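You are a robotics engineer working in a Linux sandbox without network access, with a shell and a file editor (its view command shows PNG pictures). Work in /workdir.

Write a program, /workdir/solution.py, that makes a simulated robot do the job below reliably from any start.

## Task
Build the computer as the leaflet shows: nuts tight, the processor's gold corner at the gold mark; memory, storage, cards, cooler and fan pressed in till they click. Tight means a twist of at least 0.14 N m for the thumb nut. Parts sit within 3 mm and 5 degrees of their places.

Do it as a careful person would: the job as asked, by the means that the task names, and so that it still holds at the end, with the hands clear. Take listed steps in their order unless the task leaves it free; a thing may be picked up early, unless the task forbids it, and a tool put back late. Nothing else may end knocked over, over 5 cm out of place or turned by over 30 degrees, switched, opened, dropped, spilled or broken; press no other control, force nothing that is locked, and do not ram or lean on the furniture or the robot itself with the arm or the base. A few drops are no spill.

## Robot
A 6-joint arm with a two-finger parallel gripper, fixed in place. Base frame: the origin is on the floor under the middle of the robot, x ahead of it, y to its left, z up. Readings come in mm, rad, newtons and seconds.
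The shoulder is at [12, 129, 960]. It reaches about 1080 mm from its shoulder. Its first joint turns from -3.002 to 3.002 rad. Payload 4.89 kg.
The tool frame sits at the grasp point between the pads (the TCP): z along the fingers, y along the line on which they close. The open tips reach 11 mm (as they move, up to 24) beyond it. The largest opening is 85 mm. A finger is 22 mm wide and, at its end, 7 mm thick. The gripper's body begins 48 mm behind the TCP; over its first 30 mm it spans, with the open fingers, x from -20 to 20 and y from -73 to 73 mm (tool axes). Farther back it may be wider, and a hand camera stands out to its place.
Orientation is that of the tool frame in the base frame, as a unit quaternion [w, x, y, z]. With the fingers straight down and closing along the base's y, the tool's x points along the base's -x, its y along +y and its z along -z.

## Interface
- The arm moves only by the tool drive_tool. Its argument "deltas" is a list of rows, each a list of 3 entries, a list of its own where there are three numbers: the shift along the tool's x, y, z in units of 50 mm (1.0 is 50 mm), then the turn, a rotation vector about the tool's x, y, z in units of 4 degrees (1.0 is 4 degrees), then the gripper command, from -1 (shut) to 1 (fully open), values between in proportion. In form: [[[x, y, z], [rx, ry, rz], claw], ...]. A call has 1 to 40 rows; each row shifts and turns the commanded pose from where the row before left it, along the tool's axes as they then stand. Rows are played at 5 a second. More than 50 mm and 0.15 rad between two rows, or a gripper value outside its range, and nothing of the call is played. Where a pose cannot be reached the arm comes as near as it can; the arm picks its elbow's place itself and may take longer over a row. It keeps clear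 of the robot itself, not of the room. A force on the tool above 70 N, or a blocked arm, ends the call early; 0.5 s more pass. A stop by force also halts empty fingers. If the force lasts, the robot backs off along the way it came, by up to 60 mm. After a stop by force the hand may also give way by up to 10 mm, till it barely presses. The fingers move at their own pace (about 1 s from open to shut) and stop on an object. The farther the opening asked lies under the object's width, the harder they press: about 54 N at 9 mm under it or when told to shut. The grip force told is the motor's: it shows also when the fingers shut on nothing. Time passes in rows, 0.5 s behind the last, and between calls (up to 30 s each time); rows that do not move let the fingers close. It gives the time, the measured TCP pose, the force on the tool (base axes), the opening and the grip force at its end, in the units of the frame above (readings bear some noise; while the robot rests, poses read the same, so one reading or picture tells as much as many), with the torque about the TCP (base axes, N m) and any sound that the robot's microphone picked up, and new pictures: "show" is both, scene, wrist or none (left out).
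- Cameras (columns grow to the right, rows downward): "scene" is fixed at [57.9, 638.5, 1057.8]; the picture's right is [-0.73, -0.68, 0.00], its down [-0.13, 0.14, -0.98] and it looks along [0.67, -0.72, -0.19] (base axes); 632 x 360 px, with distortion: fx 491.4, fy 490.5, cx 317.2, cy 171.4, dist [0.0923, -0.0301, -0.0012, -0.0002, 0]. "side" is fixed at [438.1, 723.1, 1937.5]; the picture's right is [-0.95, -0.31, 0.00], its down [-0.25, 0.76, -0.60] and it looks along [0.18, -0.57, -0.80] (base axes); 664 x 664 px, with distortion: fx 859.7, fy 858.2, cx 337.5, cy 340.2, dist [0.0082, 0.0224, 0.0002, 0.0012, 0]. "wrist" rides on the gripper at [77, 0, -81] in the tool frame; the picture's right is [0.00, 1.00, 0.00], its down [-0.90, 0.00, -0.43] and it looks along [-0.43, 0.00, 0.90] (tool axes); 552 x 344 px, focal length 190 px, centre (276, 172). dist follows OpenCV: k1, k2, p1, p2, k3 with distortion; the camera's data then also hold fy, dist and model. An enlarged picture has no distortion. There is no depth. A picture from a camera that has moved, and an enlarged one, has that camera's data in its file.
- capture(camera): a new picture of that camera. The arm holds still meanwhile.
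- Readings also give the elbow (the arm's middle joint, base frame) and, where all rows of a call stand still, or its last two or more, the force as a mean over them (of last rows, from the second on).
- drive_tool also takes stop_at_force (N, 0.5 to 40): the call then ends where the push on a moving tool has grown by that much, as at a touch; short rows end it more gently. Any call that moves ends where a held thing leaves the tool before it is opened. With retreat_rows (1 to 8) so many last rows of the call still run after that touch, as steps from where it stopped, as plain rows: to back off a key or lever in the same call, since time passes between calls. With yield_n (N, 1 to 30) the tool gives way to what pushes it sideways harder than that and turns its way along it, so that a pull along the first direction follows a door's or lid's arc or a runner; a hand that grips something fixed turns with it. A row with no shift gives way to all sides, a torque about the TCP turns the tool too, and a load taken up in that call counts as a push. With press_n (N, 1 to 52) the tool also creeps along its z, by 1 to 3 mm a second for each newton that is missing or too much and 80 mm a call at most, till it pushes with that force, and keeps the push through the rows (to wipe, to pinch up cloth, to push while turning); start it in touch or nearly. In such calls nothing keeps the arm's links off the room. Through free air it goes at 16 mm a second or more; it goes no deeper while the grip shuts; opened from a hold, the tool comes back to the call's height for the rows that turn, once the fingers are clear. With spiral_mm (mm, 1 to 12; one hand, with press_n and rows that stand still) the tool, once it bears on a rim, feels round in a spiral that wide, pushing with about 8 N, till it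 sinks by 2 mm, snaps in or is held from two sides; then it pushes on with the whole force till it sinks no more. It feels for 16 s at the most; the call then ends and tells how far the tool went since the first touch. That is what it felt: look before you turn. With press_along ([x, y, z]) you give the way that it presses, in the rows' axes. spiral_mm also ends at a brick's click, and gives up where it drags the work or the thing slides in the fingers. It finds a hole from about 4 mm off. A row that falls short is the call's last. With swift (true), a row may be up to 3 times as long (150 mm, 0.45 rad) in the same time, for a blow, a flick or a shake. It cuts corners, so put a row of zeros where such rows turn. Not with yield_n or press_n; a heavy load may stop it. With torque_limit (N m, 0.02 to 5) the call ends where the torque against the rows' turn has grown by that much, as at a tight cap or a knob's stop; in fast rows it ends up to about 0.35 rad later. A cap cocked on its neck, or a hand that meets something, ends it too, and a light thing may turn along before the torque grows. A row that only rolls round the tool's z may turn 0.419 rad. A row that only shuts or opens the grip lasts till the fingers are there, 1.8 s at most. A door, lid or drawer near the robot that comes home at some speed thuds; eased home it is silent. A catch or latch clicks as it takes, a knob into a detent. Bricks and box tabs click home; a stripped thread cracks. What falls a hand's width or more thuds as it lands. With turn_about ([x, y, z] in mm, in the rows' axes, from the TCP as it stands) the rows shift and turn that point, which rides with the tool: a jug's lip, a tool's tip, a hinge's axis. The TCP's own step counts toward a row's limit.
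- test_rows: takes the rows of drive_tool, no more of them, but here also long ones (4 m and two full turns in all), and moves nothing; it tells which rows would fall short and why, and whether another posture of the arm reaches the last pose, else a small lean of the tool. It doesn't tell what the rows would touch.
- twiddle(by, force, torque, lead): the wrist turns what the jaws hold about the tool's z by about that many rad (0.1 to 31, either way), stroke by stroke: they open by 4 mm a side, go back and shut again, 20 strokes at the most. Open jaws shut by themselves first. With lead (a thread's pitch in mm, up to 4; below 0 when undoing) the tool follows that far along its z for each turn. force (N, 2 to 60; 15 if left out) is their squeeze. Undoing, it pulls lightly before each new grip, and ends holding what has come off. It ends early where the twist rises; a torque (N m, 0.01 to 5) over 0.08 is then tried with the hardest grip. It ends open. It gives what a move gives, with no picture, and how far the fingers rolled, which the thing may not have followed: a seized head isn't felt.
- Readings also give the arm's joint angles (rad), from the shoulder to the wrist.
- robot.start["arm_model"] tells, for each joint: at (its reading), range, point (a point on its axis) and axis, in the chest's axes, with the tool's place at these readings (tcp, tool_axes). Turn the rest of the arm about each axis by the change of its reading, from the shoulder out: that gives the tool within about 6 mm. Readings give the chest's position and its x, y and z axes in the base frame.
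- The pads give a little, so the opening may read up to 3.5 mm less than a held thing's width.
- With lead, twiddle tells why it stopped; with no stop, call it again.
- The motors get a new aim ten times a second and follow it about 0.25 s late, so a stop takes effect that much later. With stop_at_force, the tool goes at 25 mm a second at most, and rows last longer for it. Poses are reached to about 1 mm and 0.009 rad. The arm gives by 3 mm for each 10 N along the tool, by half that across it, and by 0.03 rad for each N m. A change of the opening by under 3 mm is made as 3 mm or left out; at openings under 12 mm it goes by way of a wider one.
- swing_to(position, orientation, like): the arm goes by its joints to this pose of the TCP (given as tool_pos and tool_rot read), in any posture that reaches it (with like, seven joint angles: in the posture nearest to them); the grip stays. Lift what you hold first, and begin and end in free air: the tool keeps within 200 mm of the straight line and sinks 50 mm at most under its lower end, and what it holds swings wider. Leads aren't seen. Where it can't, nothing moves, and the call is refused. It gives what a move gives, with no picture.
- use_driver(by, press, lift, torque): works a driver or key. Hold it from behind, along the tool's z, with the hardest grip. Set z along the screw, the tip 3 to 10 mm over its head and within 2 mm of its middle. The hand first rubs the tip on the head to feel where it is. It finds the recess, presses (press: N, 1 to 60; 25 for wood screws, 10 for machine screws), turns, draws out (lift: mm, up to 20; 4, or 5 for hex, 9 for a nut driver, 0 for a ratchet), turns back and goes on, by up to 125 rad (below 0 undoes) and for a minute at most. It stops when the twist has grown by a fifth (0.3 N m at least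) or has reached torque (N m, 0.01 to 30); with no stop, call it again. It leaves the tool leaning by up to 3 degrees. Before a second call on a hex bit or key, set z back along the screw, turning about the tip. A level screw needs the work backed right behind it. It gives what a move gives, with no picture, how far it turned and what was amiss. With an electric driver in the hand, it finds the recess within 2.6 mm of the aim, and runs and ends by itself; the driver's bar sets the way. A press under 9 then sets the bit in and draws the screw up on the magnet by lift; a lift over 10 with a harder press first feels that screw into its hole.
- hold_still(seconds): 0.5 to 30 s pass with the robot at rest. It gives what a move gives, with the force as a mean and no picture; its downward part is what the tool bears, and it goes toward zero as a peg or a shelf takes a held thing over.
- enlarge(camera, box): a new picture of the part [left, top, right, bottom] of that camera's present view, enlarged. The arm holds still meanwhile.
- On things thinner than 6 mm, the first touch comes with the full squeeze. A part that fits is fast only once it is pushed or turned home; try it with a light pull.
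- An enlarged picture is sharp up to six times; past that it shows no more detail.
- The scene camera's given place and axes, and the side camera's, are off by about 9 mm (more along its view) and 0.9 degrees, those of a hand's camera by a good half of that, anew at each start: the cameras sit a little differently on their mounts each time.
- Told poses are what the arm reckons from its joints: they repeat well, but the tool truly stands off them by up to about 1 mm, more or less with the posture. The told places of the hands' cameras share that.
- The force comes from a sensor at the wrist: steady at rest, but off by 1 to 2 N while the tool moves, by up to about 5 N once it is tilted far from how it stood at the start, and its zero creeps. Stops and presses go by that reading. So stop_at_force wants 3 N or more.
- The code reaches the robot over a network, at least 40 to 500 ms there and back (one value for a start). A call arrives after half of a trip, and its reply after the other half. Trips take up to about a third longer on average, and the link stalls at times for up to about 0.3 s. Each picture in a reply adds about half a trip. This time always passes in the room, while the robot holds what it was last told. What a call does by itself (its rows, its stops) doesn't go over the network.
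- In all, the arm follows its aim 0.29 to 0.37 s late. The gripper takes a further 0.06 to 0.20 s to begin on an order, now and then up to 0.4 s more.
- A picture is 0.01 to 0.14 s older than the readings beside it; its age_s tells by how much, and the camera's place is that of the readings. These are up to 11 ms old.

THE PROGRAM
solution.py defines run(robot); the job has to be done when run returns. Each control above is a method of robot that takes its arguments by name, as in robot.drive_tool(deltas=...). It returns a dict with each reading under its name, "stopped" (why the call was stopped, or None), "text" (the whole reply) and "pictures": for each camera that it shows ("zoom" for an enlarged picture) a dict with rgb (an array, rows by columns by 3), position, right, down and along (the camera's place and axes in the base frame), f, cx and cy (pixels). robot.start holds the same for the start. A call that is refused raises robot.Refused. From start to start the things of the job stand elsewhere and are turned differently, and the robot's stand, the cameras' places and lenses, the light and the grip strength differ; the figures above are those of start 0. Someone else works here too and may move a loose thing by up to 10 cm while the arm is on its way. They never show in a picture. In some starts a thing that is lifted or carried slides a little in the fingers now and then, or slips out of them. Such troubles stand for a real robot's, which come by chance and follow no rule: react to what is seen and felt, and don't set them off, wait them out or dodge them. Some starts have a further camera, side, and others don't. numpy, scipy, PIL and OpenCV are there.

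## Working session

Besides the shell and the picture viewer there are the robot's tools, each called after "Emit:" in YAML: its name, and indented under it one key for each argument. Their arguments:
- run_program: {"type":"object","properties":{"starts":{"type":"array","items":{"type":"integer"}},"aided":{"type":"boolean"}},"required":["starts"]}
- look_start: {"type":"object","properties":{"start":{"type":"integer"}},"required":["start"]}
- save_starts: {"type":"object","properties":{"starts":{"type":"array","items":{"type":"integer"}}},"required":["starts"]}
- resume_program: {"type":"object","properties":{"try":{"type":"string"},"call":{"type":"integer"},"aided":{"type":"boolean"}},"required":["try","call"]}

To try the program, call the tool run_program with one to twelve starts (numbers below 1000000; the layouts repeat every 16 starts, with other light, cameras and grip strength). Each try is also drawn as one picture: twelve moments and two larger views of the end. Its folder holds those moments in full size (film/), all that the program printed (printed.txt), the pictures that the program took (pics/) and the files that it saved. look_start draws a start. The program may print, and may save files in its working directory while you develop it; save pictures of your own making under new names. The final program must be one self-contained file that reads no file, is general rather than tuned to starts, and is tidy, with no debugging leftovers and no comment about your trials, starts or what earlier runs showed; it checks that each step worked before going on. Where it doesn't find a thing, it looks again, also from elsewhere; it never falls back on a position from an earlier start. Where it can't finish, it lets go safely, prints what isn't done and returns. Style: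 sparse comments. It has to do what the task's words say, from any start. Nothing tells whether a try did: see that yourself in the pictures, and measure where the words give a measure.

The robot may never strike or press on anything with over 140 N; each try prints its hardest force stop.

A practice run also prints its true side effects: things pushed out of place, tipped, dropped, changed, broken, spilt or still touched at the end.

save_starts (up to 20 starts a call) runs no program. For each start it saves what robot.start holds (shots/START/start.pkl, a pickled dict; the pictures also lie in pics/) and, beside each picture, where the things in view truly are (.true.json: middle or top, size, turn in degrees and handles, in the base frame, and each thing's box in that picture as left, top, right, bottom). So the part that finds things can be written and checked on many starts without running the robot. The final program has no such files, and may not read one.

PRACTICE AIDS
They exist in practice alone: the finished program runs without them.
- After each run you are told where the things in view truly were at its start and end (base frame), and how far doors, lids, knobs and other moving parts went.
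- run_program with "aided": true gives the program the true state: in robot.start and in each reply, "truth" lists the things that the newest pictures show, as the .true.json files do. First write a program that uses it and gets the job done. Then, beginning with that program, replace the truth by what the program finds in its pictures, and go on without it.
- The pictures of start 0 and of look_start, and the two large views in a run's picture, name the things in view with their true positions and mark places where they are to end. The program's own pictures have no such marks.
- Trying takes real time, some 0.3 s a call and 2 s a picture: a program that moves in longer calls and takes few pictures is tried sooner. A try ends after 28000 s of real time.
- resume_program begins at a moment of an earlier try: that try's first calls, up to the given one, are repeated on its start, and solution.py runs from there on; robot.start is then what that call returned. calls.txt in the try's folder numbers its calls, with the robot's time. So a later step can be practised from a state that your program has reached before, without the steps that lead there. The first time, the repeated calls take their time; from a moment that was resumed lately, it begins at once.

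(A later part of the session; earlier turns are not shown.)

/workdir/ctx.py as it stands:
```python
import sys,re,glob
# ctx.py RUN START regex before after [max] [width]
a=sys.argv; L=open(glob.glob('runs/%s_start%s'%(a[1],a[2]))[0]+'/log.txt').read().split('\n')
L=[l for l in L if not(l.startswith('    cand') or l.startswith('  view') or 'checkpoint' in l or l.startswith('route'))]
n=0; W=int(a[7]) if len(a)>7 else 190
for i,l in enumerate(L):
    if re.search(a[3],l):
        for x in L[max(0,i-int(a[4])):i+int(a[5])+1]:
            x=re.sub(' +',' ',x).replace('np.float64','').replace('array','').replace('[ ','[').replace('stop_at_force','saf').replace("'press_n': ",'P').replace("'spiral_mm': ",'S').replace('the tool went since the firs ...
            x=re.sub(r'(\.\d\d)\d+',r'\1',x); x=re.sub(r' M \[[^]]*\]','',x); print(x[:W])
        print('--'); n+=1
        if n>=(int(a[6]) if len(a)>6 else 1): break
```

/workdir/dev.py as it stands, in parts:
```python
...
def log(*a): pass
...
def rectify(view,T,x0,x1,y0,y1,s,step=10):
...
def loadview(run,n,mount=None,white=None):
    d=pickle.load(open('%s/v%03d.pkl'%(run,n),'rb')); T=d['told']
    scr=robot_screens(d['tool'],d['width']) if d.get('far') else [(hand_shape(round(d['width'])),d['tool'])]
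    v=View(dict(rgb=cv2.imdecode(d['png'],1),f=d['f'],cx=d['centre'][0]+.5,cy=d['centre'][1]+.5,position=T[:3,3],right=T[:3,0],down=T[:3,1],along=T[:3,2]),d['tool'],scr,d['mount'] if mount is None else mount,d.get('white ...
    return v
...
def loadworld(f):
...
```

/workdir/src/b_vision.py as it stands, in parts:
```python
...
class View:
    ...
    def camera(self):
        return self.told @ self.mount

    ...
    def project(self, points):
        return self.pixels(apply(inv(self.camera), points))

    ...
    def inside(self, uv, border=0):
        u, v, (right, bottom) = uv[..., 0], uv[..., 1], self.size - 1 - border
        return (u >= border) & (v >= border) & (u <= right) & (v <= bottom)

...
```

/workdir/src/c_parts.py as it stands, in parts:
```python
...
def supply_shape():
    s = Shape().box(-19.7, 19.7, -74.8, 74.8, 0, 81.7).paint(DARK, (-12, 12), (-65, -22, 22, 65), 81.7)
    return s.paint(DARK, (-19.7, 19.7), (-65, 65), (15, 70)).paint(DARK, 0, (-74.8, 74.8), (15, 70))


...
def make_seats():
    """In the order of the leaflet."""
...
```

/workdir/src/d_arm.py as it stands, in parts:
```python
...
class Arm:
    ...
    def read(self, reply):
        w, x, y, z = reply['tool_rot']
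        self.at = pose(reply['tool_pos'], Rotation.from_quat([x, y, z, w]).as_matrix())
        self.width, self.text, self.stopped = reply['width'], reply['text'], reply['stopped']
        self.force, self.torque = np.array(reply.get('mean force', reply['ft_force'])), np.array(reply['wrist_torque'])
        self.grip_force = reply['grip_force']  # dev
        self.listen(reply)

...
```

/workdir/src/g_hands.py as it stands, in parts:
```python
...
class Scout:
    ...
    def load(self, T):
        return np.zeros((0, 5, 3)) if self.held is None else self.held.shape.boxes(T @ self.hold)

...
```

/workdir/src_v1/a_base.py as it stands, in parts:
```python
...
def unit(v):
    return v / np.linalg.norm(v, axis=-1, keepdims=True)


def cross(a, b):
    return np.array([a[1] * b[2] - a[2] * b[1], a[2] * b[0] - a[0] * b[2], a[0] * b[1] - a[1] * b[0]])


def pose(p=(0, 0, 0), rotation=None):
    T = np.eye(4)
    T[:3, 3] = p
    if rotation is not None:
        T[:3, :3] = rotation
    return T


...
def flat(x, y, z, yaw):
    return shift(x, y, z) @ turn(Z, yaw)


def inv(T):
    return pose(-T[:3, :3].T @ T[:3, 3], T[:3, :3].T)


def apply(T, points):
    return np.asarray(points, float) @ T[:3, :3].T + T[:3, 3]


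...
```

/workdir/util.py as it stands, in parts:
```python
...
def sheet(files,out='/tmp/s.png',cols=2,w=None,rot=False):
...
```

View /tmp/a.png

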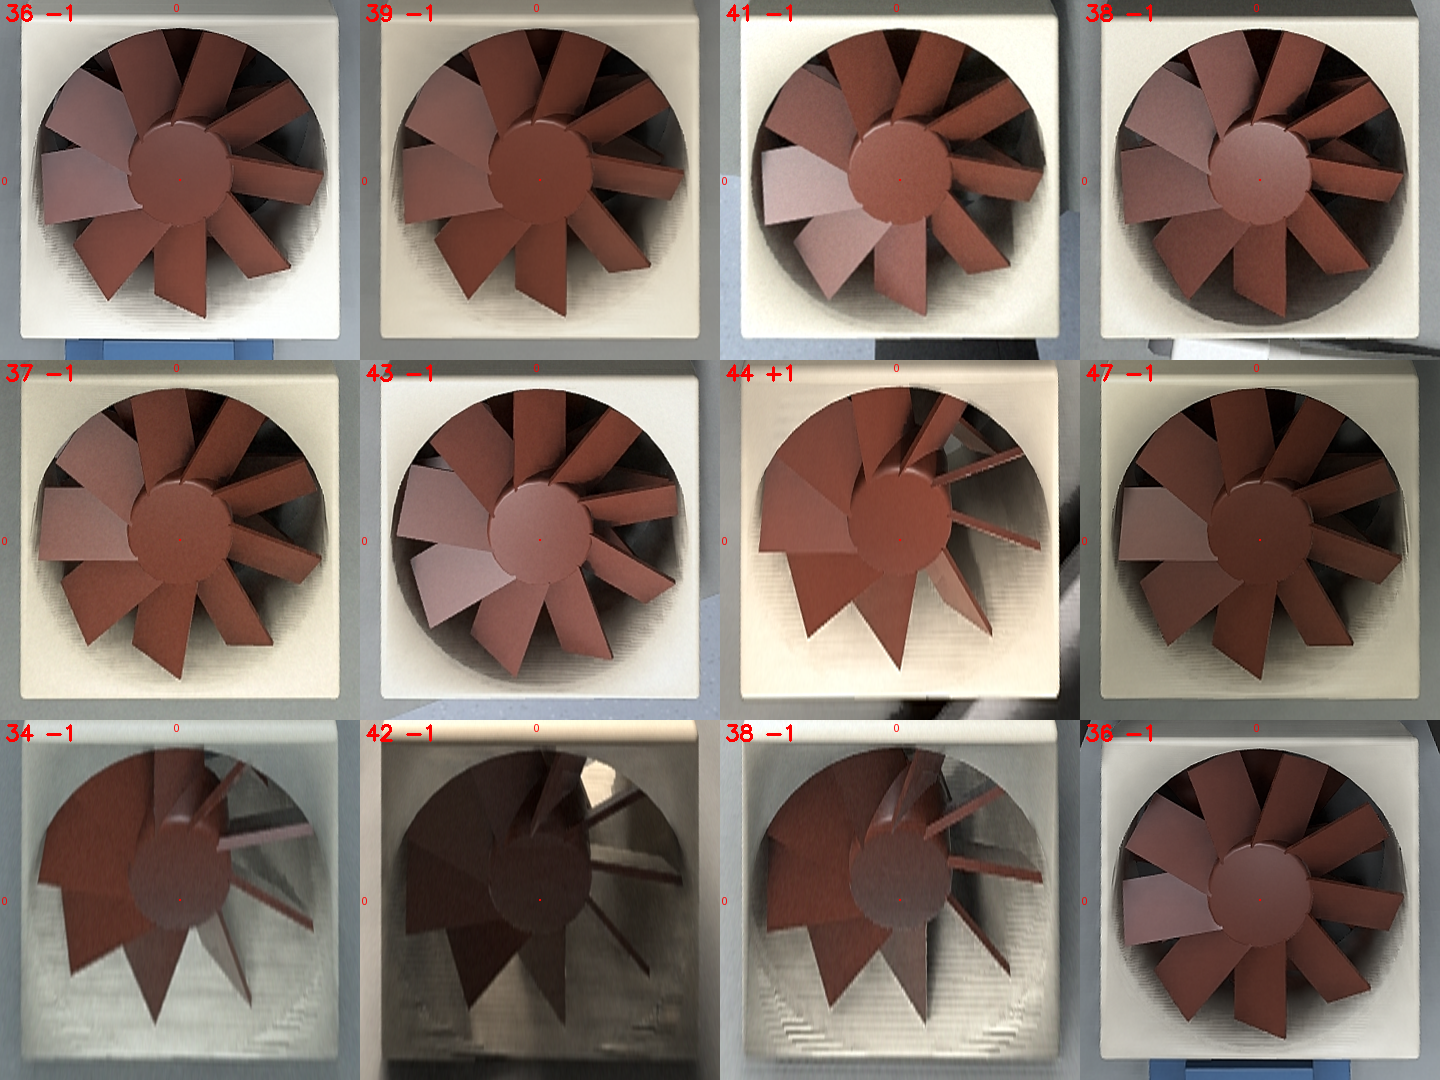

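```bash
cd /workdir; python3 - <<'E'
from dev import *
import re
ims=[]
for s,n in ((34,1280),(36,813),(38,985),(39,1856),(41,776),(42,671),(43,637),(47,1101)):
    run='runs/022_start%d'%s
    r=loadworld(run+'/h%03d.pkl'%n); b,views,part=r
    v=views[-1]; T=b.arm.at@b.hold
    eye=apply(inv(T),v.camera[:3,3]); side=np.sign(eye[0])
    F=T@pose((12.5*side,0,0),np.stack([Y*side,Z,X*side],1))
    im=rectify(v,F,-45,45,-45,45,3,100); cv2.putText(im,'%d'%(s),(5,20),0,0.7,(255,0,0),2); ims.append(im)
sheet(ims,'/tmp/a.png',4)
sheet(sorted(glob.glob('runs/002_start0/pics/00[5-9]_zoom.png')),'/tmp/b.png',3)
E
```

```text
(no output)
```

View /tmp/a.png

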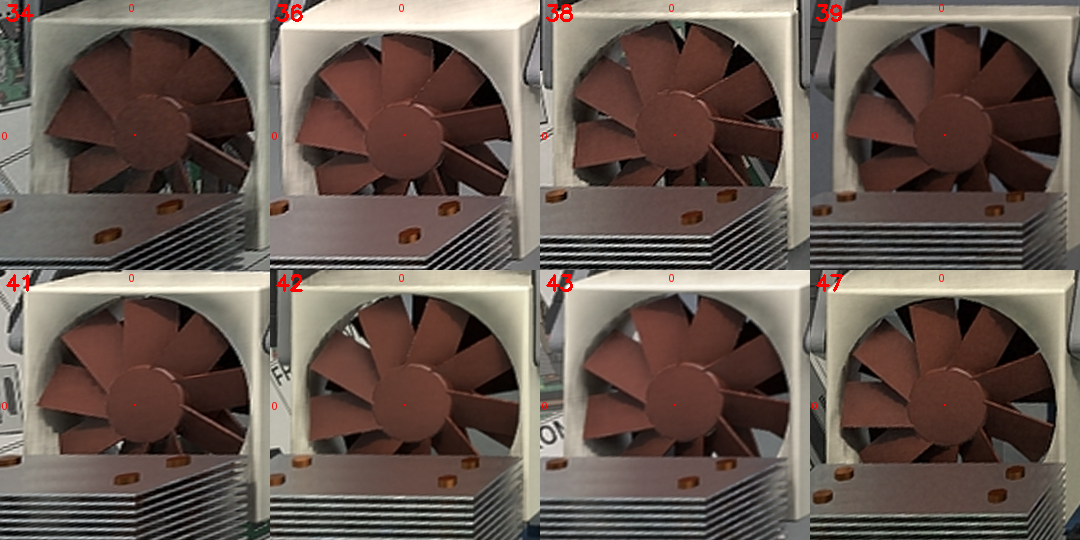

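View /tmp/b.png

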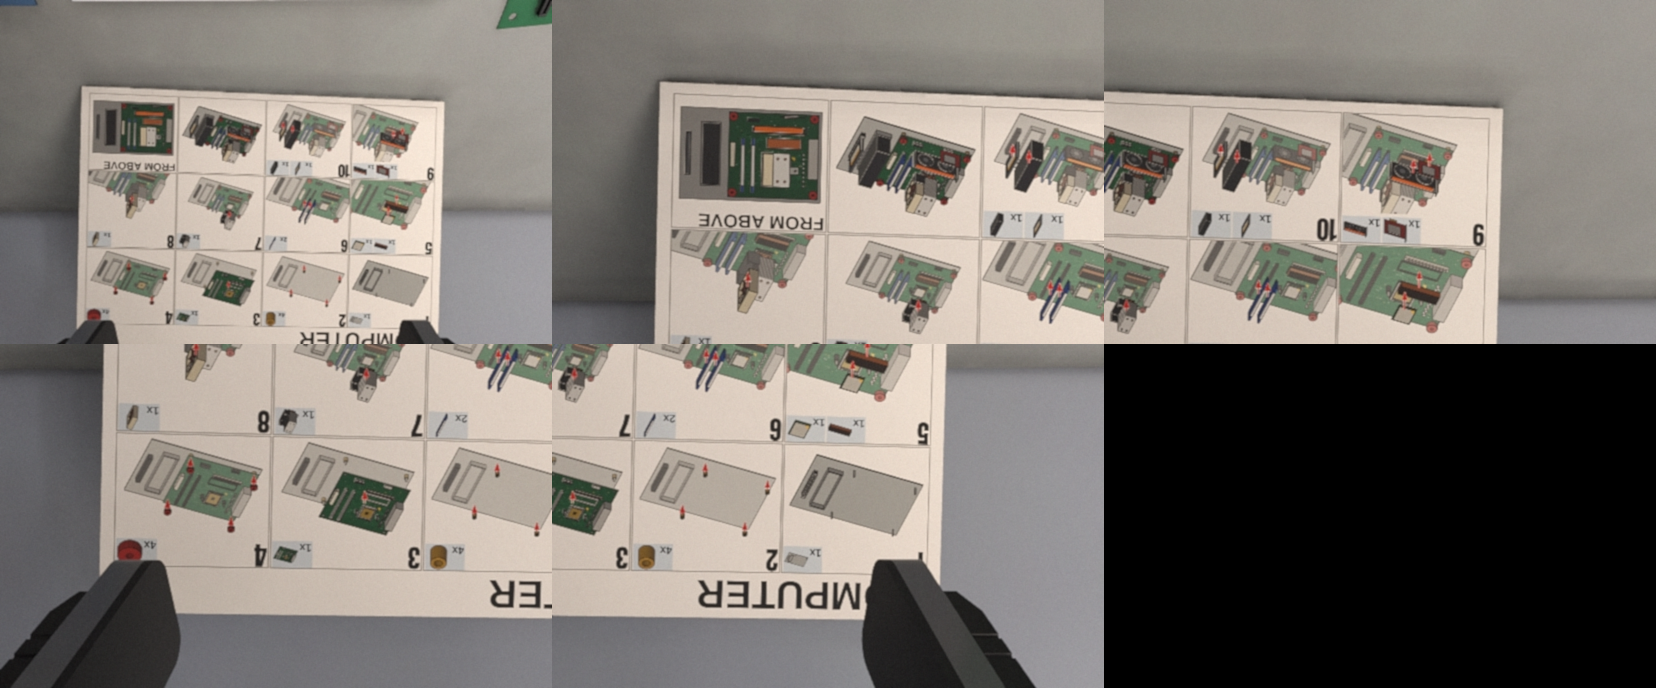

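```bash
cd /workdir; python3 sp.py 022 "storage module" 4 300; python3 - <<'E'
from dev import *
import re
for name in ('memory stick 1','memory stick 2','storage module'):
  out=[]
  for run in sorted(glob.glob('runs/022_start*')):
    L=open(run+'/log.txt').read().split('\n'); cps=[(int(l.split()[2]),' '.join(l.split()[3:-2])) for l in L if l.startswith('== checkpoint')]
    for i,(n,w) in enumerate(cps):
        if w=='done '+name:
            ld=lambda n:pickle.load(open(run+'/cp%03d.pkl'%n,'rb'))
            takes=[j for j,(m,w2) in enumerate(cps) if w2=='taken '+name]
            if len(takes)!=1: continue
            a,b,c=ld(cps[takes[0]-1][0]),ld(cps[takes[0]][0]),ld(n)
            f1=(inv(a['parts'][name][0])@b['parts'][name][0])[0,0]<0
            S=[s for s in make_seats() if s.name==name][0]
            f2=(inv(c['parts']['mainboard'][0]@S.T)@c['parts'][name][0])[0,0]<0
            out.append((run[-2:],int(f1!=f2)))
  print(name,out)
t=pickle.load(open('runs/022_start39/t026.pkl','rb')) if os.path.exists('runs/022_start39/t026.pkl') else pickle.load(open(sorted(glob.glob('runs/022_start39/t0*.pkl'))[8],'rb'))
for x in t: print({k:v for k,v in x.items() if k!='boxes'})
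E
```

```text
32 stoe (([0,0,17],[0,0,-1.0],'y'),0) 0.7  [-0.8 -0.1 0.5 4.1 1.2 -2.2] T0.5 snap@15.6 => -1.0
34 stoe (([0,0,17],[0,0,-1.0],'y'),0) 0.5  [ 0.1 0.5 -0.4 -2.2 -1.9 0.9] T1.9 snap@50.7 => -2.5
36 stoe (([-28,0,17],[0.1,0,-1.0],'y'),0)  [ 0.2 0.2 -1.1 1.4 -8.5 -0.1] T1.4 snap@49.7 => 0.2
37 stoe (([0,0,17],[0,0,-1.0],'y'),0) 0.6  [-1.5 -0.9 -1.2 6.3 -0.4 -1.3] T1.0 snap@15.8 => 0.0
38 stoe (([0,0,14],[0,0.3,-1.0],'x'),0) 7. [ 1.9 0.3 -0.8 -0. -11.7 0. ] T0.8 snap@48.4 => -1.7
39 stoe (([0,0,17],[0,0,-1.0],'y'),0) 0.8  [ 0.2 -0.9 -1.1 11.1 0.6 -2.1] T2.6 spiral [1.0, -0.2, 0.2] r[-5 26 2] => 2.9 [ 0.7 -1.2 -2.2 12.7 7.8 -0. ] T3.0 spiral [-1.1, 0.4, 0.7] r[ -6 -15 1] held => 3.5 [ 0.6 -1. -1.3 17.7 2.7 -1.1] T2.4 spiral [-0.4, 0.9, 0.3] r[-19 5 28] => 2.5 [ 0.3 -1. -1.4 23.7 20.8
41 stoe (([0,0,17],[0,0,-1.0],'y'),2) 3.6  [ 1.7 -0.5 -1.4 10. 2.1 -3.4] T4.6 spiral [-2.1, 3.3, -3.3] r[43 4 8] held snap@8.3 => 1.6
42 stoe (([14,0,17],[0,0,-1.0],'y'),0) 2.0 [ 0.2 -0.7 2.7 1.5 -77.6 -0.8] T0.4 snap@14.8 => -1.1
43 stoe (([-14,0,17],[0,0,-1.0],'y'),0) 1. [-0.2 -0.5 -0.2 8.6 -8.7 -3.5] T1.2 snap@31.5 => -0.5
44 stoe None inf True
45 stoe (([0,0,14],[0,0,-1.0],'x'),0) 6.2  [ 0.4 0.3 -0.2 -1.3 -3.9 0.4] T0.7 snap@33.4 POP => -0.7 [ 0.2 0.2 -0.5 -0.2 -8. 1.4] T0.8 spiral [-1.0, -0.1, 0.1] r[ -3 -12 1] held snap@32.2 POP => -0.2 [-0. 0.2 -0.2 -2.9 -7.7 1. ] T0.9 spiral [-0.4, -0.5, 0.1] r[ 6 -10 -2] held => -0.3 [ 0.1 0.3 -0.6 -3.6 -4.1
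47 stoe (([-14,0,17],[0,0,-1.0],'y'),0) 1. [ 1.7 -0.6 -2.8 14.4 0.8 0.2] T3.8 spiral [-0.3, 0.9, -1.1] r[-20 -7 2] held snap@6. => 2.4
memory stick 1 [('39', 0), ('43', 0), ('45', 0)]
memory stick 2 [('36', 0), ('41', 0), ('42', 0)]
storage module [('32', 1), ('34', 1), ('36', 1), ('37', 1), ('38', 1), ('41', 1), ('42', 1), ('43', 1), ('47', 1)]
{'name': 'mainboard', 'centre': [763.0, 260.0, 756.0], 'size': [220.0, 210.0, 32.0], 'yaw': 163.0, 'tilt': 0, 'foot_top_z': [740.0, 772.0]}
{'name': 'spacer', 'centre': [564.0, 53.0, 747.0], 'size': [13.0, 13.0, 14.0], 'yaw': 68.0, 'tilt': 0, 'foot_top_z': [740.0, 754.0]}
{'name': 'spacer', 'centre': [583.0, -56.0, 747.0], 'size': [13.0, 13.0, 14.0], 'yaw': 33.0, 'tilt': 0, 'foot_top_z': [740.0, 754.0]}
{'name': 'spacer', 'centre': [504.0, 180.0, 747.0], 'size': [13.0, 13.0, 14.0], 'yaw': -150.0, 'tilt': 0, 'foot_top_z': [740.0, 754.0]}
{'name': 'spacer', 'centre': [560.0, -289.0, 747.0], 'size': [13.0, 13.0, 14.0], 'yaw': 36.0, 'tilt': 0, 'foot_top_z': [740.0, 754.0]}
{'name': 'processor', 'centre': [552.0, 125.0, 754.0], 'size': [38.0, 45.0, 4.0], 'yaw': -90.0, 'tilt': 0, 'foot_top_z': [752.0, 756.0]}
{'name': 'power supply', 'centre': [580.0, -421.0, 781.0], 'size': [40.0, 150.0, 82.0], 'yaw': -50.0, 'tilt': 0, 'foot_top_z': [740.0, 821.0]}
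{'name': 'drive', 'centre': [775.0, -455.0, 778.0], 'size': [7.0, 100.0, 70.0], 'yaw': 0.0, 'tilt': 0, 'foot_top_z': [743.0, 813.0]}
{'name': 'thumb nut', 'centre': [539.0, -51.0, 747.0], 'size': [21.0, 21.0, 15.0], 'yaw': 113.0, 'tilt': 0, 'foot_top_z': [740.0, 755.0]}
{'name': 'thumb nut', 'centre': [568.0, -173.0, 747.0], 'size': [21.0, 21.0, 15.0], 'yaw': 74.0, 'tilt': 0, 'foot_top_z': [740.0, 755.0]}
{'name': 'thumb nut', 'centre': [604.0, -311.0, 747.0], 'size': [21.0, 21.0, 15.0], 'yaw': -118.0, 'tilt': 0, 'foot_top_z': [740.0, 755.0]}
{'name': 'thumb nut', 'centre': [510.0, -310.0, 747.0], 'size': [21.0, 21.0, 15.0], 'yaw': 62.0, 'tilt': 0, 'foot_top_z': [740.0, 755.0]}
{'name': 'storage module', 'centre': [512.0, -127.0, 747.0], 'size': [80.0, 22.0, 14.0], 'yaw': 71.0, 'tilt': 0, 'foot_top_z': [740.0, 754.0]}
{'name': 'memory stick', 'centre': [689.0, -415.0, 761.0], 'size': [6.0, 133.0, 36.0], 'yaw': 0.0, 'tilt': 2, 'foot_top_z': [743.0, 779.0]}
{'name': 'memory stick', 'centre': [729.0, -415.0, 761.0], 'size': [6.0, 133.0, 36.0], 'yaw': 0.0, 'tilt': 2, 'foot_top_z': [743.0, 779.0]}
{'name': 'cooler', 'centre': [537.0, 278.0, 782.0], 'size': [91.0, 86.0, 106.0], 'yaw': 75.0, 'tilt': 90, 'foot_top_z': [737.0, 827.0]}
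```

```bash
cd /workdir; python3 - <<'E'
import glob,pickle,re,numpy as np
for run in sorted(glob.glob('runs/02[02]_start*')):
    ts=sorted(glob.glob(run+'/t*.pkl'),key=lambda f:int(re.findall(r't(\d+)\.pkl',f)[0]))
    seen={}
    for f in ts[::3]:
        t=pickle.load(open(f,'rb'))
        b=[x for x in t if x['name']=='mainboard' and abs(x['centre'][2]-780)<2]
        if not b: continue
        b=b[0]
        for x in t:
            z={'storage module':773,'memory stick':784,'drive':785,'power supply':791,'processor':771}.get(x['name'])
            if z and abs(x['centre'][2]-z)<=1 and x['tilt']<4 and np.linalg.norm(np.subtract(x['centre'],b['centre']))<230:
                d=np.subtract(x['centre'],b['centre'])[:2]; a=np.radians(b['yaw']); lx=d[0]*np.cos(a)+d[1]*np.sin(a)
                seen[x['name'][:4]+(str(int(lx>62)+1) if x['name'][0]=='m' else '')]=int(round((x['yaw']-b['yaw'])/90))*90%360
    print(run[5:],seen)
E
python3 ctx.py 022 45 "^TOUCH storage" 6 22 1 190
```

```text
020_start16 {'stor': 0, 'proc': 0, 'memo1': 180, 'driv': 180}
020_start17 {'stor': 0, 'proc': 0, 'memo1': 180, 'memo2': 180, 'driv': 180}
020_start18 {'stor': 0, 'proc': 0, 'memo1': 180, 'powe': 180}
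020_start19 {'stor': 0, 'proc': 0, 'memo1': 180, 'memo2': 180, 'driv': 180, 'powe': 180}
020_start20 {'stor': 0, 'proc': 0, 'driv': 180, 'powe': 180}
020_start21 {'stor': 180, 'proc': 0, 'memo2': 180, 'driv': 180}
020_start22 {'stor': 180, 'proc': 0, 'memo1': 180, 'memo2': 180, 'powe': 180}
020_start24 {'stor': 180, 'memo1': 180, 'memo2': 180, 'driv': 180}
020_start25 {'stor': 0, 'proc': 0, 'driv': 180, 'powe': 180}
020_start28 {'proc': 0, 'memo1': 180, 'driv': 180}
020_start29 {'stor': 0, 'proc': 0, 'memo2': 180, 'driv': 180}
020_start30 {'stor': 180, 'proc': 0, 'memo1': 180, 'memo2': 180, 'driv': 180}
022_start32 {'stor': 0, 'proc': 0, 'driv': 180, 'powe': 180}
022_start34 {'stor': 0, 'proc': 0, 'powe': 180}
022_start36 {'stor': 0, 'proc': 0, 'memo2': 180}
022_start37 {'stor': 180, 'proc': 0, 'driv': 180, 'powe': 180}
022_start38 {'stor': 180, 'proc': 0, 'driv': 180}
022_start39 {'stor': 180, 'proc': 0, 'memo1': 180, 'memo2': 180, 'driv': 180}
022_start41 {'stor': 0, 'proc': 0, 'memo2': 180, 'driv': 180, 'powe': 180}
022_start42 {'stor': 180, 'proc': 0, 'memo2': 180, 'driv': 180, 'powe': 180}
022_start43 {'stor': 180, 'proc': 0, 'memo1': 180}
022_start44 {'proc': 0, 'driv': 180}
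022_start45 {'memo1': 180, 'driv': 180, 'powe': 180}
022_start47 {'stor': 0, 'proc': 0, 'driv': 180}
base mainboard [-0.2 -0.4 -0. -1.1 0.5 -0.7] sup 0.96 914
register [-0.2 -0.3 1.7 -2.7 -0.2 -0.3] sup 0.87 1402
held storage module [0.4 0.3 -0.2 -1.3 -3.9 0.4] [0.6 0.3 -0.3 -0.6 -6.9 1. ] sup 0.98 0.98 gain 0.00 [449, 350] 
TRUE storage module vs nominal [0.9 0.7 -1. ] vs hold [0.4 0.4 -0.9] tilt 0
 #355 866.7 n3 at [840.7 -79.9 789.5] e [-0. 0.4 0.6] [3 5 -3] F [0.2 0.6 0.4] w 79.9 g 68 
 #356 868.1 n4 at [841.5 -80.3 783.2] e [0.8 -0. 4.7] [3 1 -5] F [0.1 0.6 1.8] w 79.9 g 68 {'saf': 5} stopped in row 4: touch
TOUCH storage module height 0.7
 #357 869.8 n5 at [841.5 -80.3 782.9] e [0.8 -0.1 -0.4] [2 -6 -2] F [-5. 1.8 16.4] w 79.9 g 68 {P20.4} 
 #358 871.6 n5 at [840.9 -80.1 781.5] e [0.2 0. -1.4] [-4 0 -2] F [-5.9 3.1 33.4] w 79.9 g 68 {P35.4} heard: snap
 #359 873.7 n7 at [840.5 -80. 781.8] e [0.5 -0.3 0.3] [2 2 4] F [3.8 -0.2 1.9] w 79.9 g 68 {P1.4} heard: pop
RESULT storage module caught 0 height -0.7
 #360 875.1 n3 at [839.4 -79.8 790.3] e [-1.1 0.2 -0.6] [0 0 0] F [0. 0.9 -0.3] w 79.9 g 67 
 #361 876.3 n2 at [840.8 -80.1 800.5] e [-0.3 0.3 -0.5] [5 10 -1] F [-0.1 0.3 -0.3] w 79.9 g 68 
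base mainboard [-0.2 -0.3 -0.1 -1.1 0.4 -0.8] sup 0.98 909
register [-0.1 -0.3 1.7 -2.6 -0.1 -0.1] sup 0.88 1424
held storage module [0.2 0.2 -0.5 -0.2 -8. 1.4] [0.2 0.2 -0.5 -0.6 -9.7 1. ] sup 0.98 0.98 gain 0.00 [440, 343] 
TRUE storage module vs nominal [0.7 0.1 -1.5] vs hold [0.6 -0.1 -1.1] tilt 1
 #364 878.9 n4 at [841.2 -80.1 788.4] e [0.7 0.1 -0.2] [4 5 -2] F [0.1 0.2 0.4] w 79.9 g 68 
 #365 880.4 n4 at [841.4 -80.2 783. ] e [0.9 -0. 4.8] [-4 -1 -2] F [-0.2 0.5 1.7] w 79.9 g 68 {'saf': 5} stopped in row 4: touch
TOUCH storage module height 0.8
 #366 885.7 n8 at [840.4 -80.2 782.6] e [-0.2 -0. -0.4] [-3 -12 1] F [-0.5 0.9 7.7] w 79.9 g 67 {P11.4, S3} went: [-1.0, -0.1, 0.1] | stopped in row 8: it sank and bears again, or is held fr
 #367 887.2 n4 at [841.2 -80.3 782.1] e [0.8 -0.1 -0.5] [0 -6 0] F [-1.2 2.2 15.1] w 79.9 g 68 {P20.4} 
 #368 888.9 n5 at [840.8 -80. 781.6] e [-0.3 0.1 -0.5] [0 2 0] F [-5.2 3.7 32.2] w 79.9 g 68 {P35.4} heard: snap
 #369 891.1 n7 at [840.4 -80.3 782. ] e [0.4 -0.8 0.4] [2 0 0] F [5. -0.1 0.5] w 79.9 g 67 {P1.4} heard: pop
RESULT storage module caught 0 height -0.2
 #370 892.6 n3 at [839.2 -80.1 790.1] e [-1.2 0.2 -0.5] [0 0 0] F [0.2 0.9 -0.5] w 79.9 g 68 
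 #371 893.7 n2 at [840.7 -80.3 801.4] e [-0.2 0. 0.8] [-2 6 0] F [0. 0.4 -0.2] w 79.9 g 68 
base mainboard [-0.3 -0.2 -0.2 -1.1 0.4 -0.6] sup 0.98 896
register [0. -0.4 1.7 -2.7 -0.1 -0. ] sup 0.88 1428
--
```

```bash
cd /workdir; python3 - <<'E'
from dev import *
import re
ims=[]
# faces of the power supply and the drive, in their true frames
for name,shape,faces in (('power supply',supply_shape(),[(X,19.7,78,0,84),(-X,19.7,78,0,84),(Y,74.8,40,0,84),(-Y,74.8,40,0,84)]),('drive',None,[(X,3.5,54,0,72),(-X,3.5,54,0,72)])):
    best={}
    for s in (32,34,37,41,42,47):
        run='runs/022_start%d'%s
        for f in sorted(glob.glob(run+'/t*.pkl'),key=lambda f:int(re.findall(r't(\d+)\.pkl',f)[0]))[:40]:
            n=int(re.findall(r't(\d+)\.pkl',f)[0]); t=[x for x in pickle.load(open(f,'rb')) if x['name']==name]
            if not t or t[0]['tilt']>3: continue
            t=t[0]; T=flat(*t['centre'][:2],t['foot_top_z'][0],np.radians(t['yaw'])); v=loadview(run,n)
            for k,(nrm,d,hw,z0,z1) in enumerate(faces):
                F=T@pose(nrm*d,np.stack([cross(Z,nrm),Z,nrm],1)); c=apply(F,(0,40,0)); e=v.camera[:3,3]-c
                q=(F[:3,2]@unit(e))*v.f/np.linalg.norm(e)
                if v.inside(v.project(apply(F,[(-hw,0,0),(hw,0,0),(hw,z1,0),(-hw,z1,0)]))).all() and q>best.get(k,(0,))[0]: best[k]=(q,v,F,hw,z1,s,n)
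    for k in sorted(best):
        q,v,F,hw,z1,s,n=best[k]; im=rectify(v,F,-80,80,-4,88,2.4,1000); im=np.clip((im/255.)**0.6*255,0,255).astype(np.uint8); cv2.putText(im,'%s %d'%(name[:3],k),(5,20),0,0.6,(255,0,0),2); ims.append(im); print(name,k,round(q,2),s,n)
sheet(ims,'/tmp/a.png',3)
E
```

```text
power supply 1 0.34 37 16
power supply 2 0.93 37 26
drive 1 0.54 37 16
```

View /tmp/a.png

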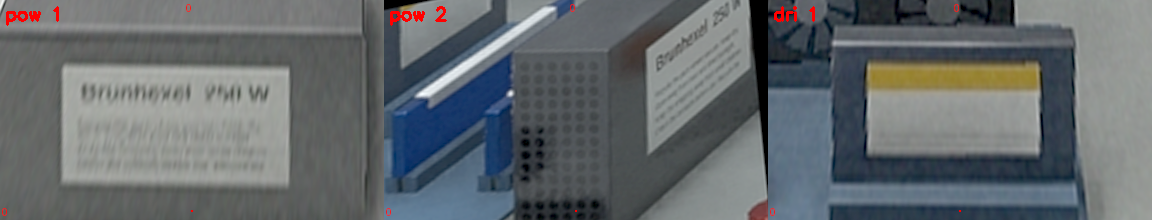

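```bash
cd /workdir; python3 - <<'E'
from dev import *
import re
ims=[]
for name,faces in (('power supply',[(X,19.7,78,0,84),(-X,19.7,78,0,84),(Y,74.8,24,0,84),(-Y,74.8,24,0,84)]),('drive',[(X,3.5,54,0,72),(-X,3.5,54,0,72)])):
    best={}
    for s in (32,34,36,37,38,41,42,44,45):
        run='runs/022_start%d'%s
        fs=sorted(glob.glob(run+'/t*.pkl'),key=lambda f:int(re.findall(r't(\d+)\.pkl',f)[0]))
        for f in fs[:14]+fs[-30:]:
            n=int(re.findall(r't(\d+)\.pkl',f)[0]); t=[x for x in pickle.load(open(f,'rb')) if x['name']==name]
            if not t or t[0]['tilt']>3: continue
            t=t[0]; T=flat(*t['centre'][:2],t['foot_top_z'][0],np.radians(t['yaw'])); v=loadview(run,n)
            for k,(nrm,d,hw,z0,z1) in enumerate(faces):
                F=T@pose(nrm*d,np.stack([cross(Z,nrm),Z,nrm],1)); c=apply(F,(0,40,0)); e=v.camera[:3,3]-c
                q=(F[:3,2]@unit(e))*v.f/np.linalg.norm(e)
                if v.inside(v.project(apply(F,[(-hw/2,30,0),(hw/2,30,0),(hw/2,z1,0),(-hw/2,z1,0)]))).all() and q>best.get(k,(0,))[0]: best[k]=(q,v,F,hw,z1,s,n)
    for k in sorted(best):
        q,v,F,hw,z1,s,n=best[k]; im=rectify(v,F,-80,80,-4,88,2.4,1000); im=np.clip((im/255.)**0.6*255,0,255).astype(np.uint8); cv2.putText(im,'%s %d'%(name[:3],k),(5,20),0,0.6,(255,0,0),2); ims.append(im); print(name,k,round(q,2),s,n)
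sheet(ims,'/tmp/a.png',3)
E
```

```text
power supply 0 1.93 42 1254
power supply 1 0.56 32 1974
power supply 2 1.89 38 1943
drive 0 2.11 42 1238
drive 1 1.4 34 1575
```

View /tmp/a.png

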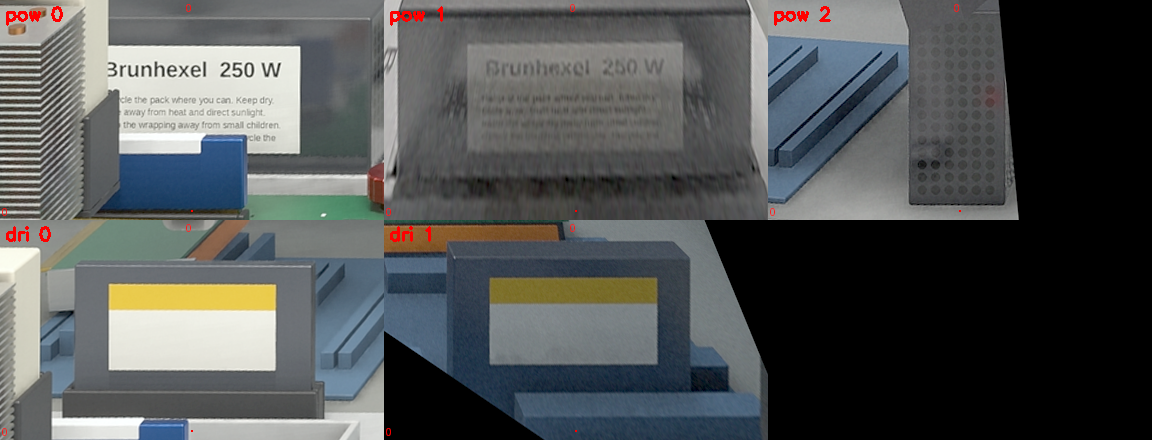

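```bash
cd /workdir; python3 ctx.py 022 32 "^MISHAP cooler" 5 7 1 230; grep -A14 "^FAILED storage" runs/022_start45/log.txt | cut -c1-150 | head -24; python3 ctx.py 022 36 "^START memory stick 1" 0 22 1 170
```

```text
FAILED memory stick 2 Failed('memory stick 2: found no way to grip it')
 #1512 2367.5 n4 at [821.6 -124.8 1119.4] e [-0.3 0.3 0.1] [-5 -3 -1] F [-0.8 -0.3 -0.1] w 85.1 g 0 
START cooler
PLAN cooler (([0, 0, 90], [-0.0, -0.3, -1.0], 'x'), 0) 2.7 True
 #1513 2373.1 n26 at [528.6 380.4 946.5] e [3.4 -1.2 137. ] [-9 7 3] F [2.9 2.5 1.5] w 52.4 g 0 out of reach, approached as far as the arm can: row 20 (row 20: the arm would meet the robot's body; short by 5.0 mm and 0.01 rad)
MISHAP cooler Failed('the arm was stopped on its way')
 #1514 2374.2 n2 at [502. 391.3 973.8] e [-0. -0.6 -0.6] [1 1 -2] F [2.4 2.5 1.2] w 52.4 g 0 
 #1515 2379.3 n19 at [831.2 -32.2 968.9] e [0.4 0.6 -0.4] [2 -4 3] F [-0.8 0.1 0.4] w 85.1 g 0 
follow mainboard [0. 0.13 -0. -0. 0. 0. ] sup 0.88 0.88 1907
follow rack [0.76 0.21 0. 0. 0. -0. ] sup 0.91 1.00 24
PLAN cooler (([0, 0, 90], [-0.0, -0.3, -1.0], 'x'), 0) 2.7 True
 #1517 2385.8 n23 at [532.8 381.8 946.4] e [7.6 0.2 136.9] [-5 17 0] F [3.1 2.4 1.1] w 52.4 g 0 out of reach, approached as far as the arm can: row 17 (row 17: the arm would meet the robot's body; short by 7.0 mm and 0.01 rad)
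MISHAP cooler Failed('the arm was stopped on its way')
--
FAILED storage module ValueError('Non-positive determinant (left-handed or null coordinate frame) in rotation matrix 0: [[ 0.02  0.   -0.  ]\n [ 0.01 
== checkpoint 600 failed cpu 396
Traceback (most recent call last):
  File "solution.py", line 2278, in attempt
    b.complete(seat); return True
    ~~~~~~~~~~^^^^^^
  File "solution.py", line 2165, in complete
    self.install(seat)
    ~~~~~~~~~~~~^^^^^^
  File "solution.py", line 2125, in install
    like = self.fetch(part, goal, seat.depth + 16, stroke[:1] if stroke else self.seating(part))
  File "solution.py", line 1808, in fetch
    if self.take(part, start):
       ~~~~~~~~~^^^^^^^^^^^^^
  File "solution.py", line 1702, in take
START memory stick 1
PLAN memory stick 1 (([-30, 0, 30], [0.0, 0.0, -1.0], 'y'), 0) 6.1 True
 #358 806.3 n15 at [840. -334.7 881.6] e [1.2 -0.1 0.1] [-6 -3 -1] F [0. 0.5 0.4] w 15.7 g 0 
confirm memory stick 1 [-0.91 -0.03 0.5 0. -0. -0. ] sup 0.98 q 0.84 297
 #360 810.1 n14 at [838. -333.9 816.3] e [0.1 0.7 -0.7] [3 3 1] F [-0.2 0.3 1. ] w 15.7 g 0 {'saf': 5} 
confirm memory stick 1 [0.23 -0.19 0.24 -0. -0. -0. ] sup 0.94 q 0.71 263
 #362 812.5 n7 at [838.8 -334.2 794.4] e [0.6 0.6 7.1] [3 6 1] F [-0.3 -0.1 0.3] w 15.7 g 0 {'saf': 5} stopped in row 7: touch
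 #363 813.7 n2 at [838.9 -334.3 834.5] e [0.8 0.4 0.1] [1 1 1] F [-0.1 -0.1 0.3] w 15.7 g 0 
 #364 817.2 n14 at [815.8 -354.3 969.6] e [0.3 -0.1 0.5] [0 2 -1] F [-0.4 -0.1 0.4] w 85.1 g 0 
follow mainboard [0. 0. 0. 0. 0. 0.] sup 0.00 0.00 0
follow rack [-0. 0.52 -0. -0. 0. -0. ] sup 0.95 0.94 361
confirm power supply [-0.15 0.34 -0.06 -0. 0. 0.01] sup 0.77 q 0.73 300
confirm memory stick 1 [0.47 0.31 -0.79 0. -0. 0. ] sup 0.82 q 0.73 392
confirm memory stick 2 [-0.21 0.09 -0.29 0. -0. -0. ] sup 0.82 q 0.70 307
confirm network card [0.11 0.08 -0.45 -0. -0. 0. ] sup 0.82 q 0.79 644
confirm graphics card [-1.96 -0.08 0.22 0. 0. 0. ] sup 0.84 q 0.81 722
confirm drive [1.04 -0.25 -0.4 -0. -0. -0. ] sup 0.98 q 0.81 393
PLAN memory stick 1 (([-30, 0, 30], [0.0, 0.0, -1.0], 'y'), 0) 6.1 True
 #366 825.2 n14 at [838.3 -334.2 881.5] e [-0.3 0.3 0. ] [-1 4 3] F [-0.1 -0.2 0.8] w 15.4 g 0 
confirm memory stick 1 [-0.65 -0.14 0.6 0. -0. 0. ] sup 0.99 q 0.97 360
 #368 829.0 n14 at [838.5 -334.4 816.5] e [0.6 0.2 -0.6] [-1 4 2] F [0. 0. 1.] w 15.4 g 0 {'saf': 5} 
confirm memory stick 1 [0.35 -0.19 0.03 -0. -0. -0. ] sup 0.99 q 0.78 263
 #370 831.5 n7 at [840.3 -334.4 789.6] e [1.9 0.4 2.5] [3 0 -3] F [-0.4 0.2 0.8] w 15.4 g 0 {'saf': 5} stopped in row 7: touch
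--
```

```bash
cd /workdir; python3 ctx.py 022 38 "^START drive" 0 16 1 170; python3 ctx.py 022 47 "^START power" 3 12 1 170; python3 ctx.py 022 37 "^TOUCH cooler" 7 3 1 190;  python3 ctx.py 022 39 "^TOUCH storage" 7 3 1 190
```

```text
START drive
PLAN drive (([0, 0, 58], [0.7, 0.0, -0.7], 'y'), 20) 12.2 True
 #1705 3429.6 n17 at [948.6 -383.2 879.5] e [-0.7 -0.4 0.2] [2 -4 -7] F [-1.5 1.7 -2.3] w 28.1 g 0 
confirm drive [0.02 -1.59 -1.15 0.01 0. 0. ] sup 0.93 q 0.84 392
 #1707 3433.7 n15 at [965.5 -428.8 833.2] e [-0.2 -0.6 0.6] [-6 -3 -1] F [-1.9 2. -2.4] w 28.1 g 0 {'saf': 5} 
confirm drive [-0.28 0.74 0.84 -0. 0. -0. ] sup 0.84 q 0.76 396
 #1709 3436.2 n7 at [972.1 -447.8 813.2] e [-0.8 -0.6 1.1] [-2 -5 -1] F [-1.5 1.6 -2.8] w 28.1 g 0 {'saf': 5} 
 #1710 3437.9 n2 at [971.1 -448.1 812.9] e [-1.8 -0.9 0.8] [-12 -6 -55] F [12.8 -4. -2.7] w 19.8 g 49 
 #1711 3439.5 n2 at [972.7 -447.9 813.4] e [-0.2 -0.7 1.3] [-6 -1 -3] F [3.8 -0.2 -2.8] w 27.7 g 0 
 #1712 3440.6 n2 at [963.1 -421.5 841.4] e [-0.1 -0.9 1.1] [-3 -4 2] F [-1.4 1.2 -2.8] w 27.7 g 0 
 #1713 3444.2 n14 at [850.1 -394.1 971. ] e [-0.1 -0.1 0.3] [-4 1 -4] F [-1.3 1.5 -0.5] w 85.1 g 0 
follow mainboard [0. 0. 0. 0. 0. 0.] sup 0.00 0.00 0
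follow rack [0.17 0.37 -0. -0. 0. -0. ] sup 0.93 0.92 874
confirm power supply [-0.13 2.37 0.67 0. -0. -0. ] sup 0.98 q 0.88 166
confirm drive [-0.34 0.72 1.41 -0.01 0.02 -0.02] sup 0.87 q 0.72 395
PLAN drive (([0, 0, 58], [0.7, 0.0, -0.7], 'y'), 24) 13.6 True
PLAN drive (([0, 0, 58], [0.7, 0.0, -0.7], 'y'), 24) 13.6 True
--
base tray [-0.7 -0.2 0.3 0.5 0.3 1.7] sup 0.92 386
register [-0.2 0.5 0.3 -1.1 -0.3 -0.5] sup 0.87 229
INSPECT drive [0.3 -0.1 0.9 -1.4 -1.8 3. ] sup 0.85 q 0.71 [384, 388]
START power supply
PLAN power supply (([0, 0, 66], [0.0, 0.0, -1.0], 'x'), 0) 0.2 True
 #2323 3983.2 n17 at [604. -560.7 914.2] e [-0.3 0.4 0.3] [4 -1 0] F [0.4 -0.3 1. ] w 52.0 g 0 
confirm power supply [0.32 0.44 2.45 -0. -0. -0. ] sup 0.90 q 0.83 207
 #2325 3987.1 n14 at [604.3 -560.8 851.6] e [-0.3 -0.1 0.3] [4 -1 2] F [0.9 0.4 1.6] w 52.0 g 0 {'saf': 5} 
confirm power supply [-0.05 -0.32 -0.48 0. 0. 0. ] sup 0.92 q 0.85 206
 #2327 3989.8 n8 at [603.9 -561.1 820.8] e [-0.7 -0.1 -0. ] [-1 -4 2] F [-0.1 0.2 1. ] w 52.0 g 0 {'saf': 5} 
 #2328 3991.8 n2 at [604.1 -561.1 821.1] e [-0.5 -0.1 0.3] [-1 -1 2] F [0.7 0.4 2.9] w 40.3 g 57 
 #2329 3993.4 n4 at [604. -560.8 840.5] e [-0.6 0.2 -0.3] [-1 -4 2] F [0.5 0.1 -4.8] w 40.3 g 56 
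MISHAP power supply Failed('found no free way')
MISHAP power supply Failed('found no free way')
MISHAP power supply Failed('found no free way')
MISHAP power supply Failed('found no free way')
--
 #1309 2337.7 n2 at [756.7 -86.7 906.8] e [0.1 -0.4 0.3] [-2 -2 -3] F [0.7 0.5 0.5] w 40.0 g 51 
base mainboard [-0.1 -0.6 0.1 0.6 -1.1 1.6] sup 0.93 581
register [1.6 -0.7 1.9 -4.5 -1.6 2.9] sup 0.60 1197
held cooler [-0.4 -0. 0.4 -4.4 -4.8 -7.7] [-0.5 -0.1 0.4 -5.2 -5.5 -3.9] sup 0.62 0.62 gain 0.00 [412, 566] 
TRUE cooler vs nominal [0.1 -0.2 0.3] vs hold [0.7 -0.3 -0.1] tilt 0
 #1312 2340.5 n4 at [757.4 -86.2 894.9] e [0.2 -0.2 0.3] [-3 1 2] F [0.3 0.3 -0.1] w 40.0 g 51 
 #1313 2341.9 n7 at [757.6 -86.3 888.7] e [0.4 -0.3 15.5] [-3 1 2] F [0.4 0.9 -0.4] w 40.0 g 51 {'saf': 5} stopped in row 4: touch
TOUCH cooler height 11.5
 #1314 2359.2 n8 at [757.8 -85.2 887.3] e [0.6 0.8 -1.4] [-4 5 -12] F [-0.6 1.1 7.4] w 40.0 g 51 {P10.9, S3} went: [0.0, 0.1, -0.8]
 #1315 2360.6 n3 at [758.3 -85.1 888.8] e [0.5 0.1 1.5] [6 -6 24] F [-0.8 0. 1.1] w 40.0 g 51 {P1.0} 
RESULT cooler caught 0 height 11.6
--
 #314 724.0 n18 at [691.6 -31.5 818.3] e [-0. -0.3 0.8] [-3 -3 -9] F [-0.1 0. -0.5] w 22.0 g 56 
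base mainboard [0.4 -1.1 -0.8 2.3 1.2 0.3] sup 0.90 1156
register [-0.7 -1.2 2.1 -5.4 -0.1 -1.7] sup 0.74 1543
held storage module [0.2 -0.9 -1.1 11.1 0.6 -2.1] [-3.3 -0.8 0.8 7.4 2.3 -3.1] sup 0.86 0.95 gain 0.19 [441, 316] 
TRUE storage module vs nominal [1.6 -0.8 0.9] vs hold [1.4 0.2 2. ] tilt 0
 #317 726.7 n4 at [691.7 -31.7 803.3] e [0.4 0.2 -0. ] [-1 2 -3] F [-0.4 0.2 -0.2] w 22.0 g 56 
 #318 728.0 n4 at [691.7 -31.7 799.5] e [0.4 0.2 6.6] [-1 2 7] F [0. 0.3 1.3] w 22.0 g 56 {'saf': 5} stopped in row 3: touch
TOUCH storage module height 2.6
 #319 745.4 n8 at [692.7 -32. 799.3] e [1.3 -0.2 -0.2] [-5 26 2] F [-1.6 -0.2 7. ] w 22.0 g 56 {P10.8, S3} went: [1.0, -0.2, 0.2]
 #320 746.7 n3 at [693. -31.7 799.8] e [0.3 0.3 0.5] [0 3 -4] F [-13.1 1.6 3.2] w 22.0 g 56 {P1.0} 
RESULT storage module caught 0 height 2.9
--
```

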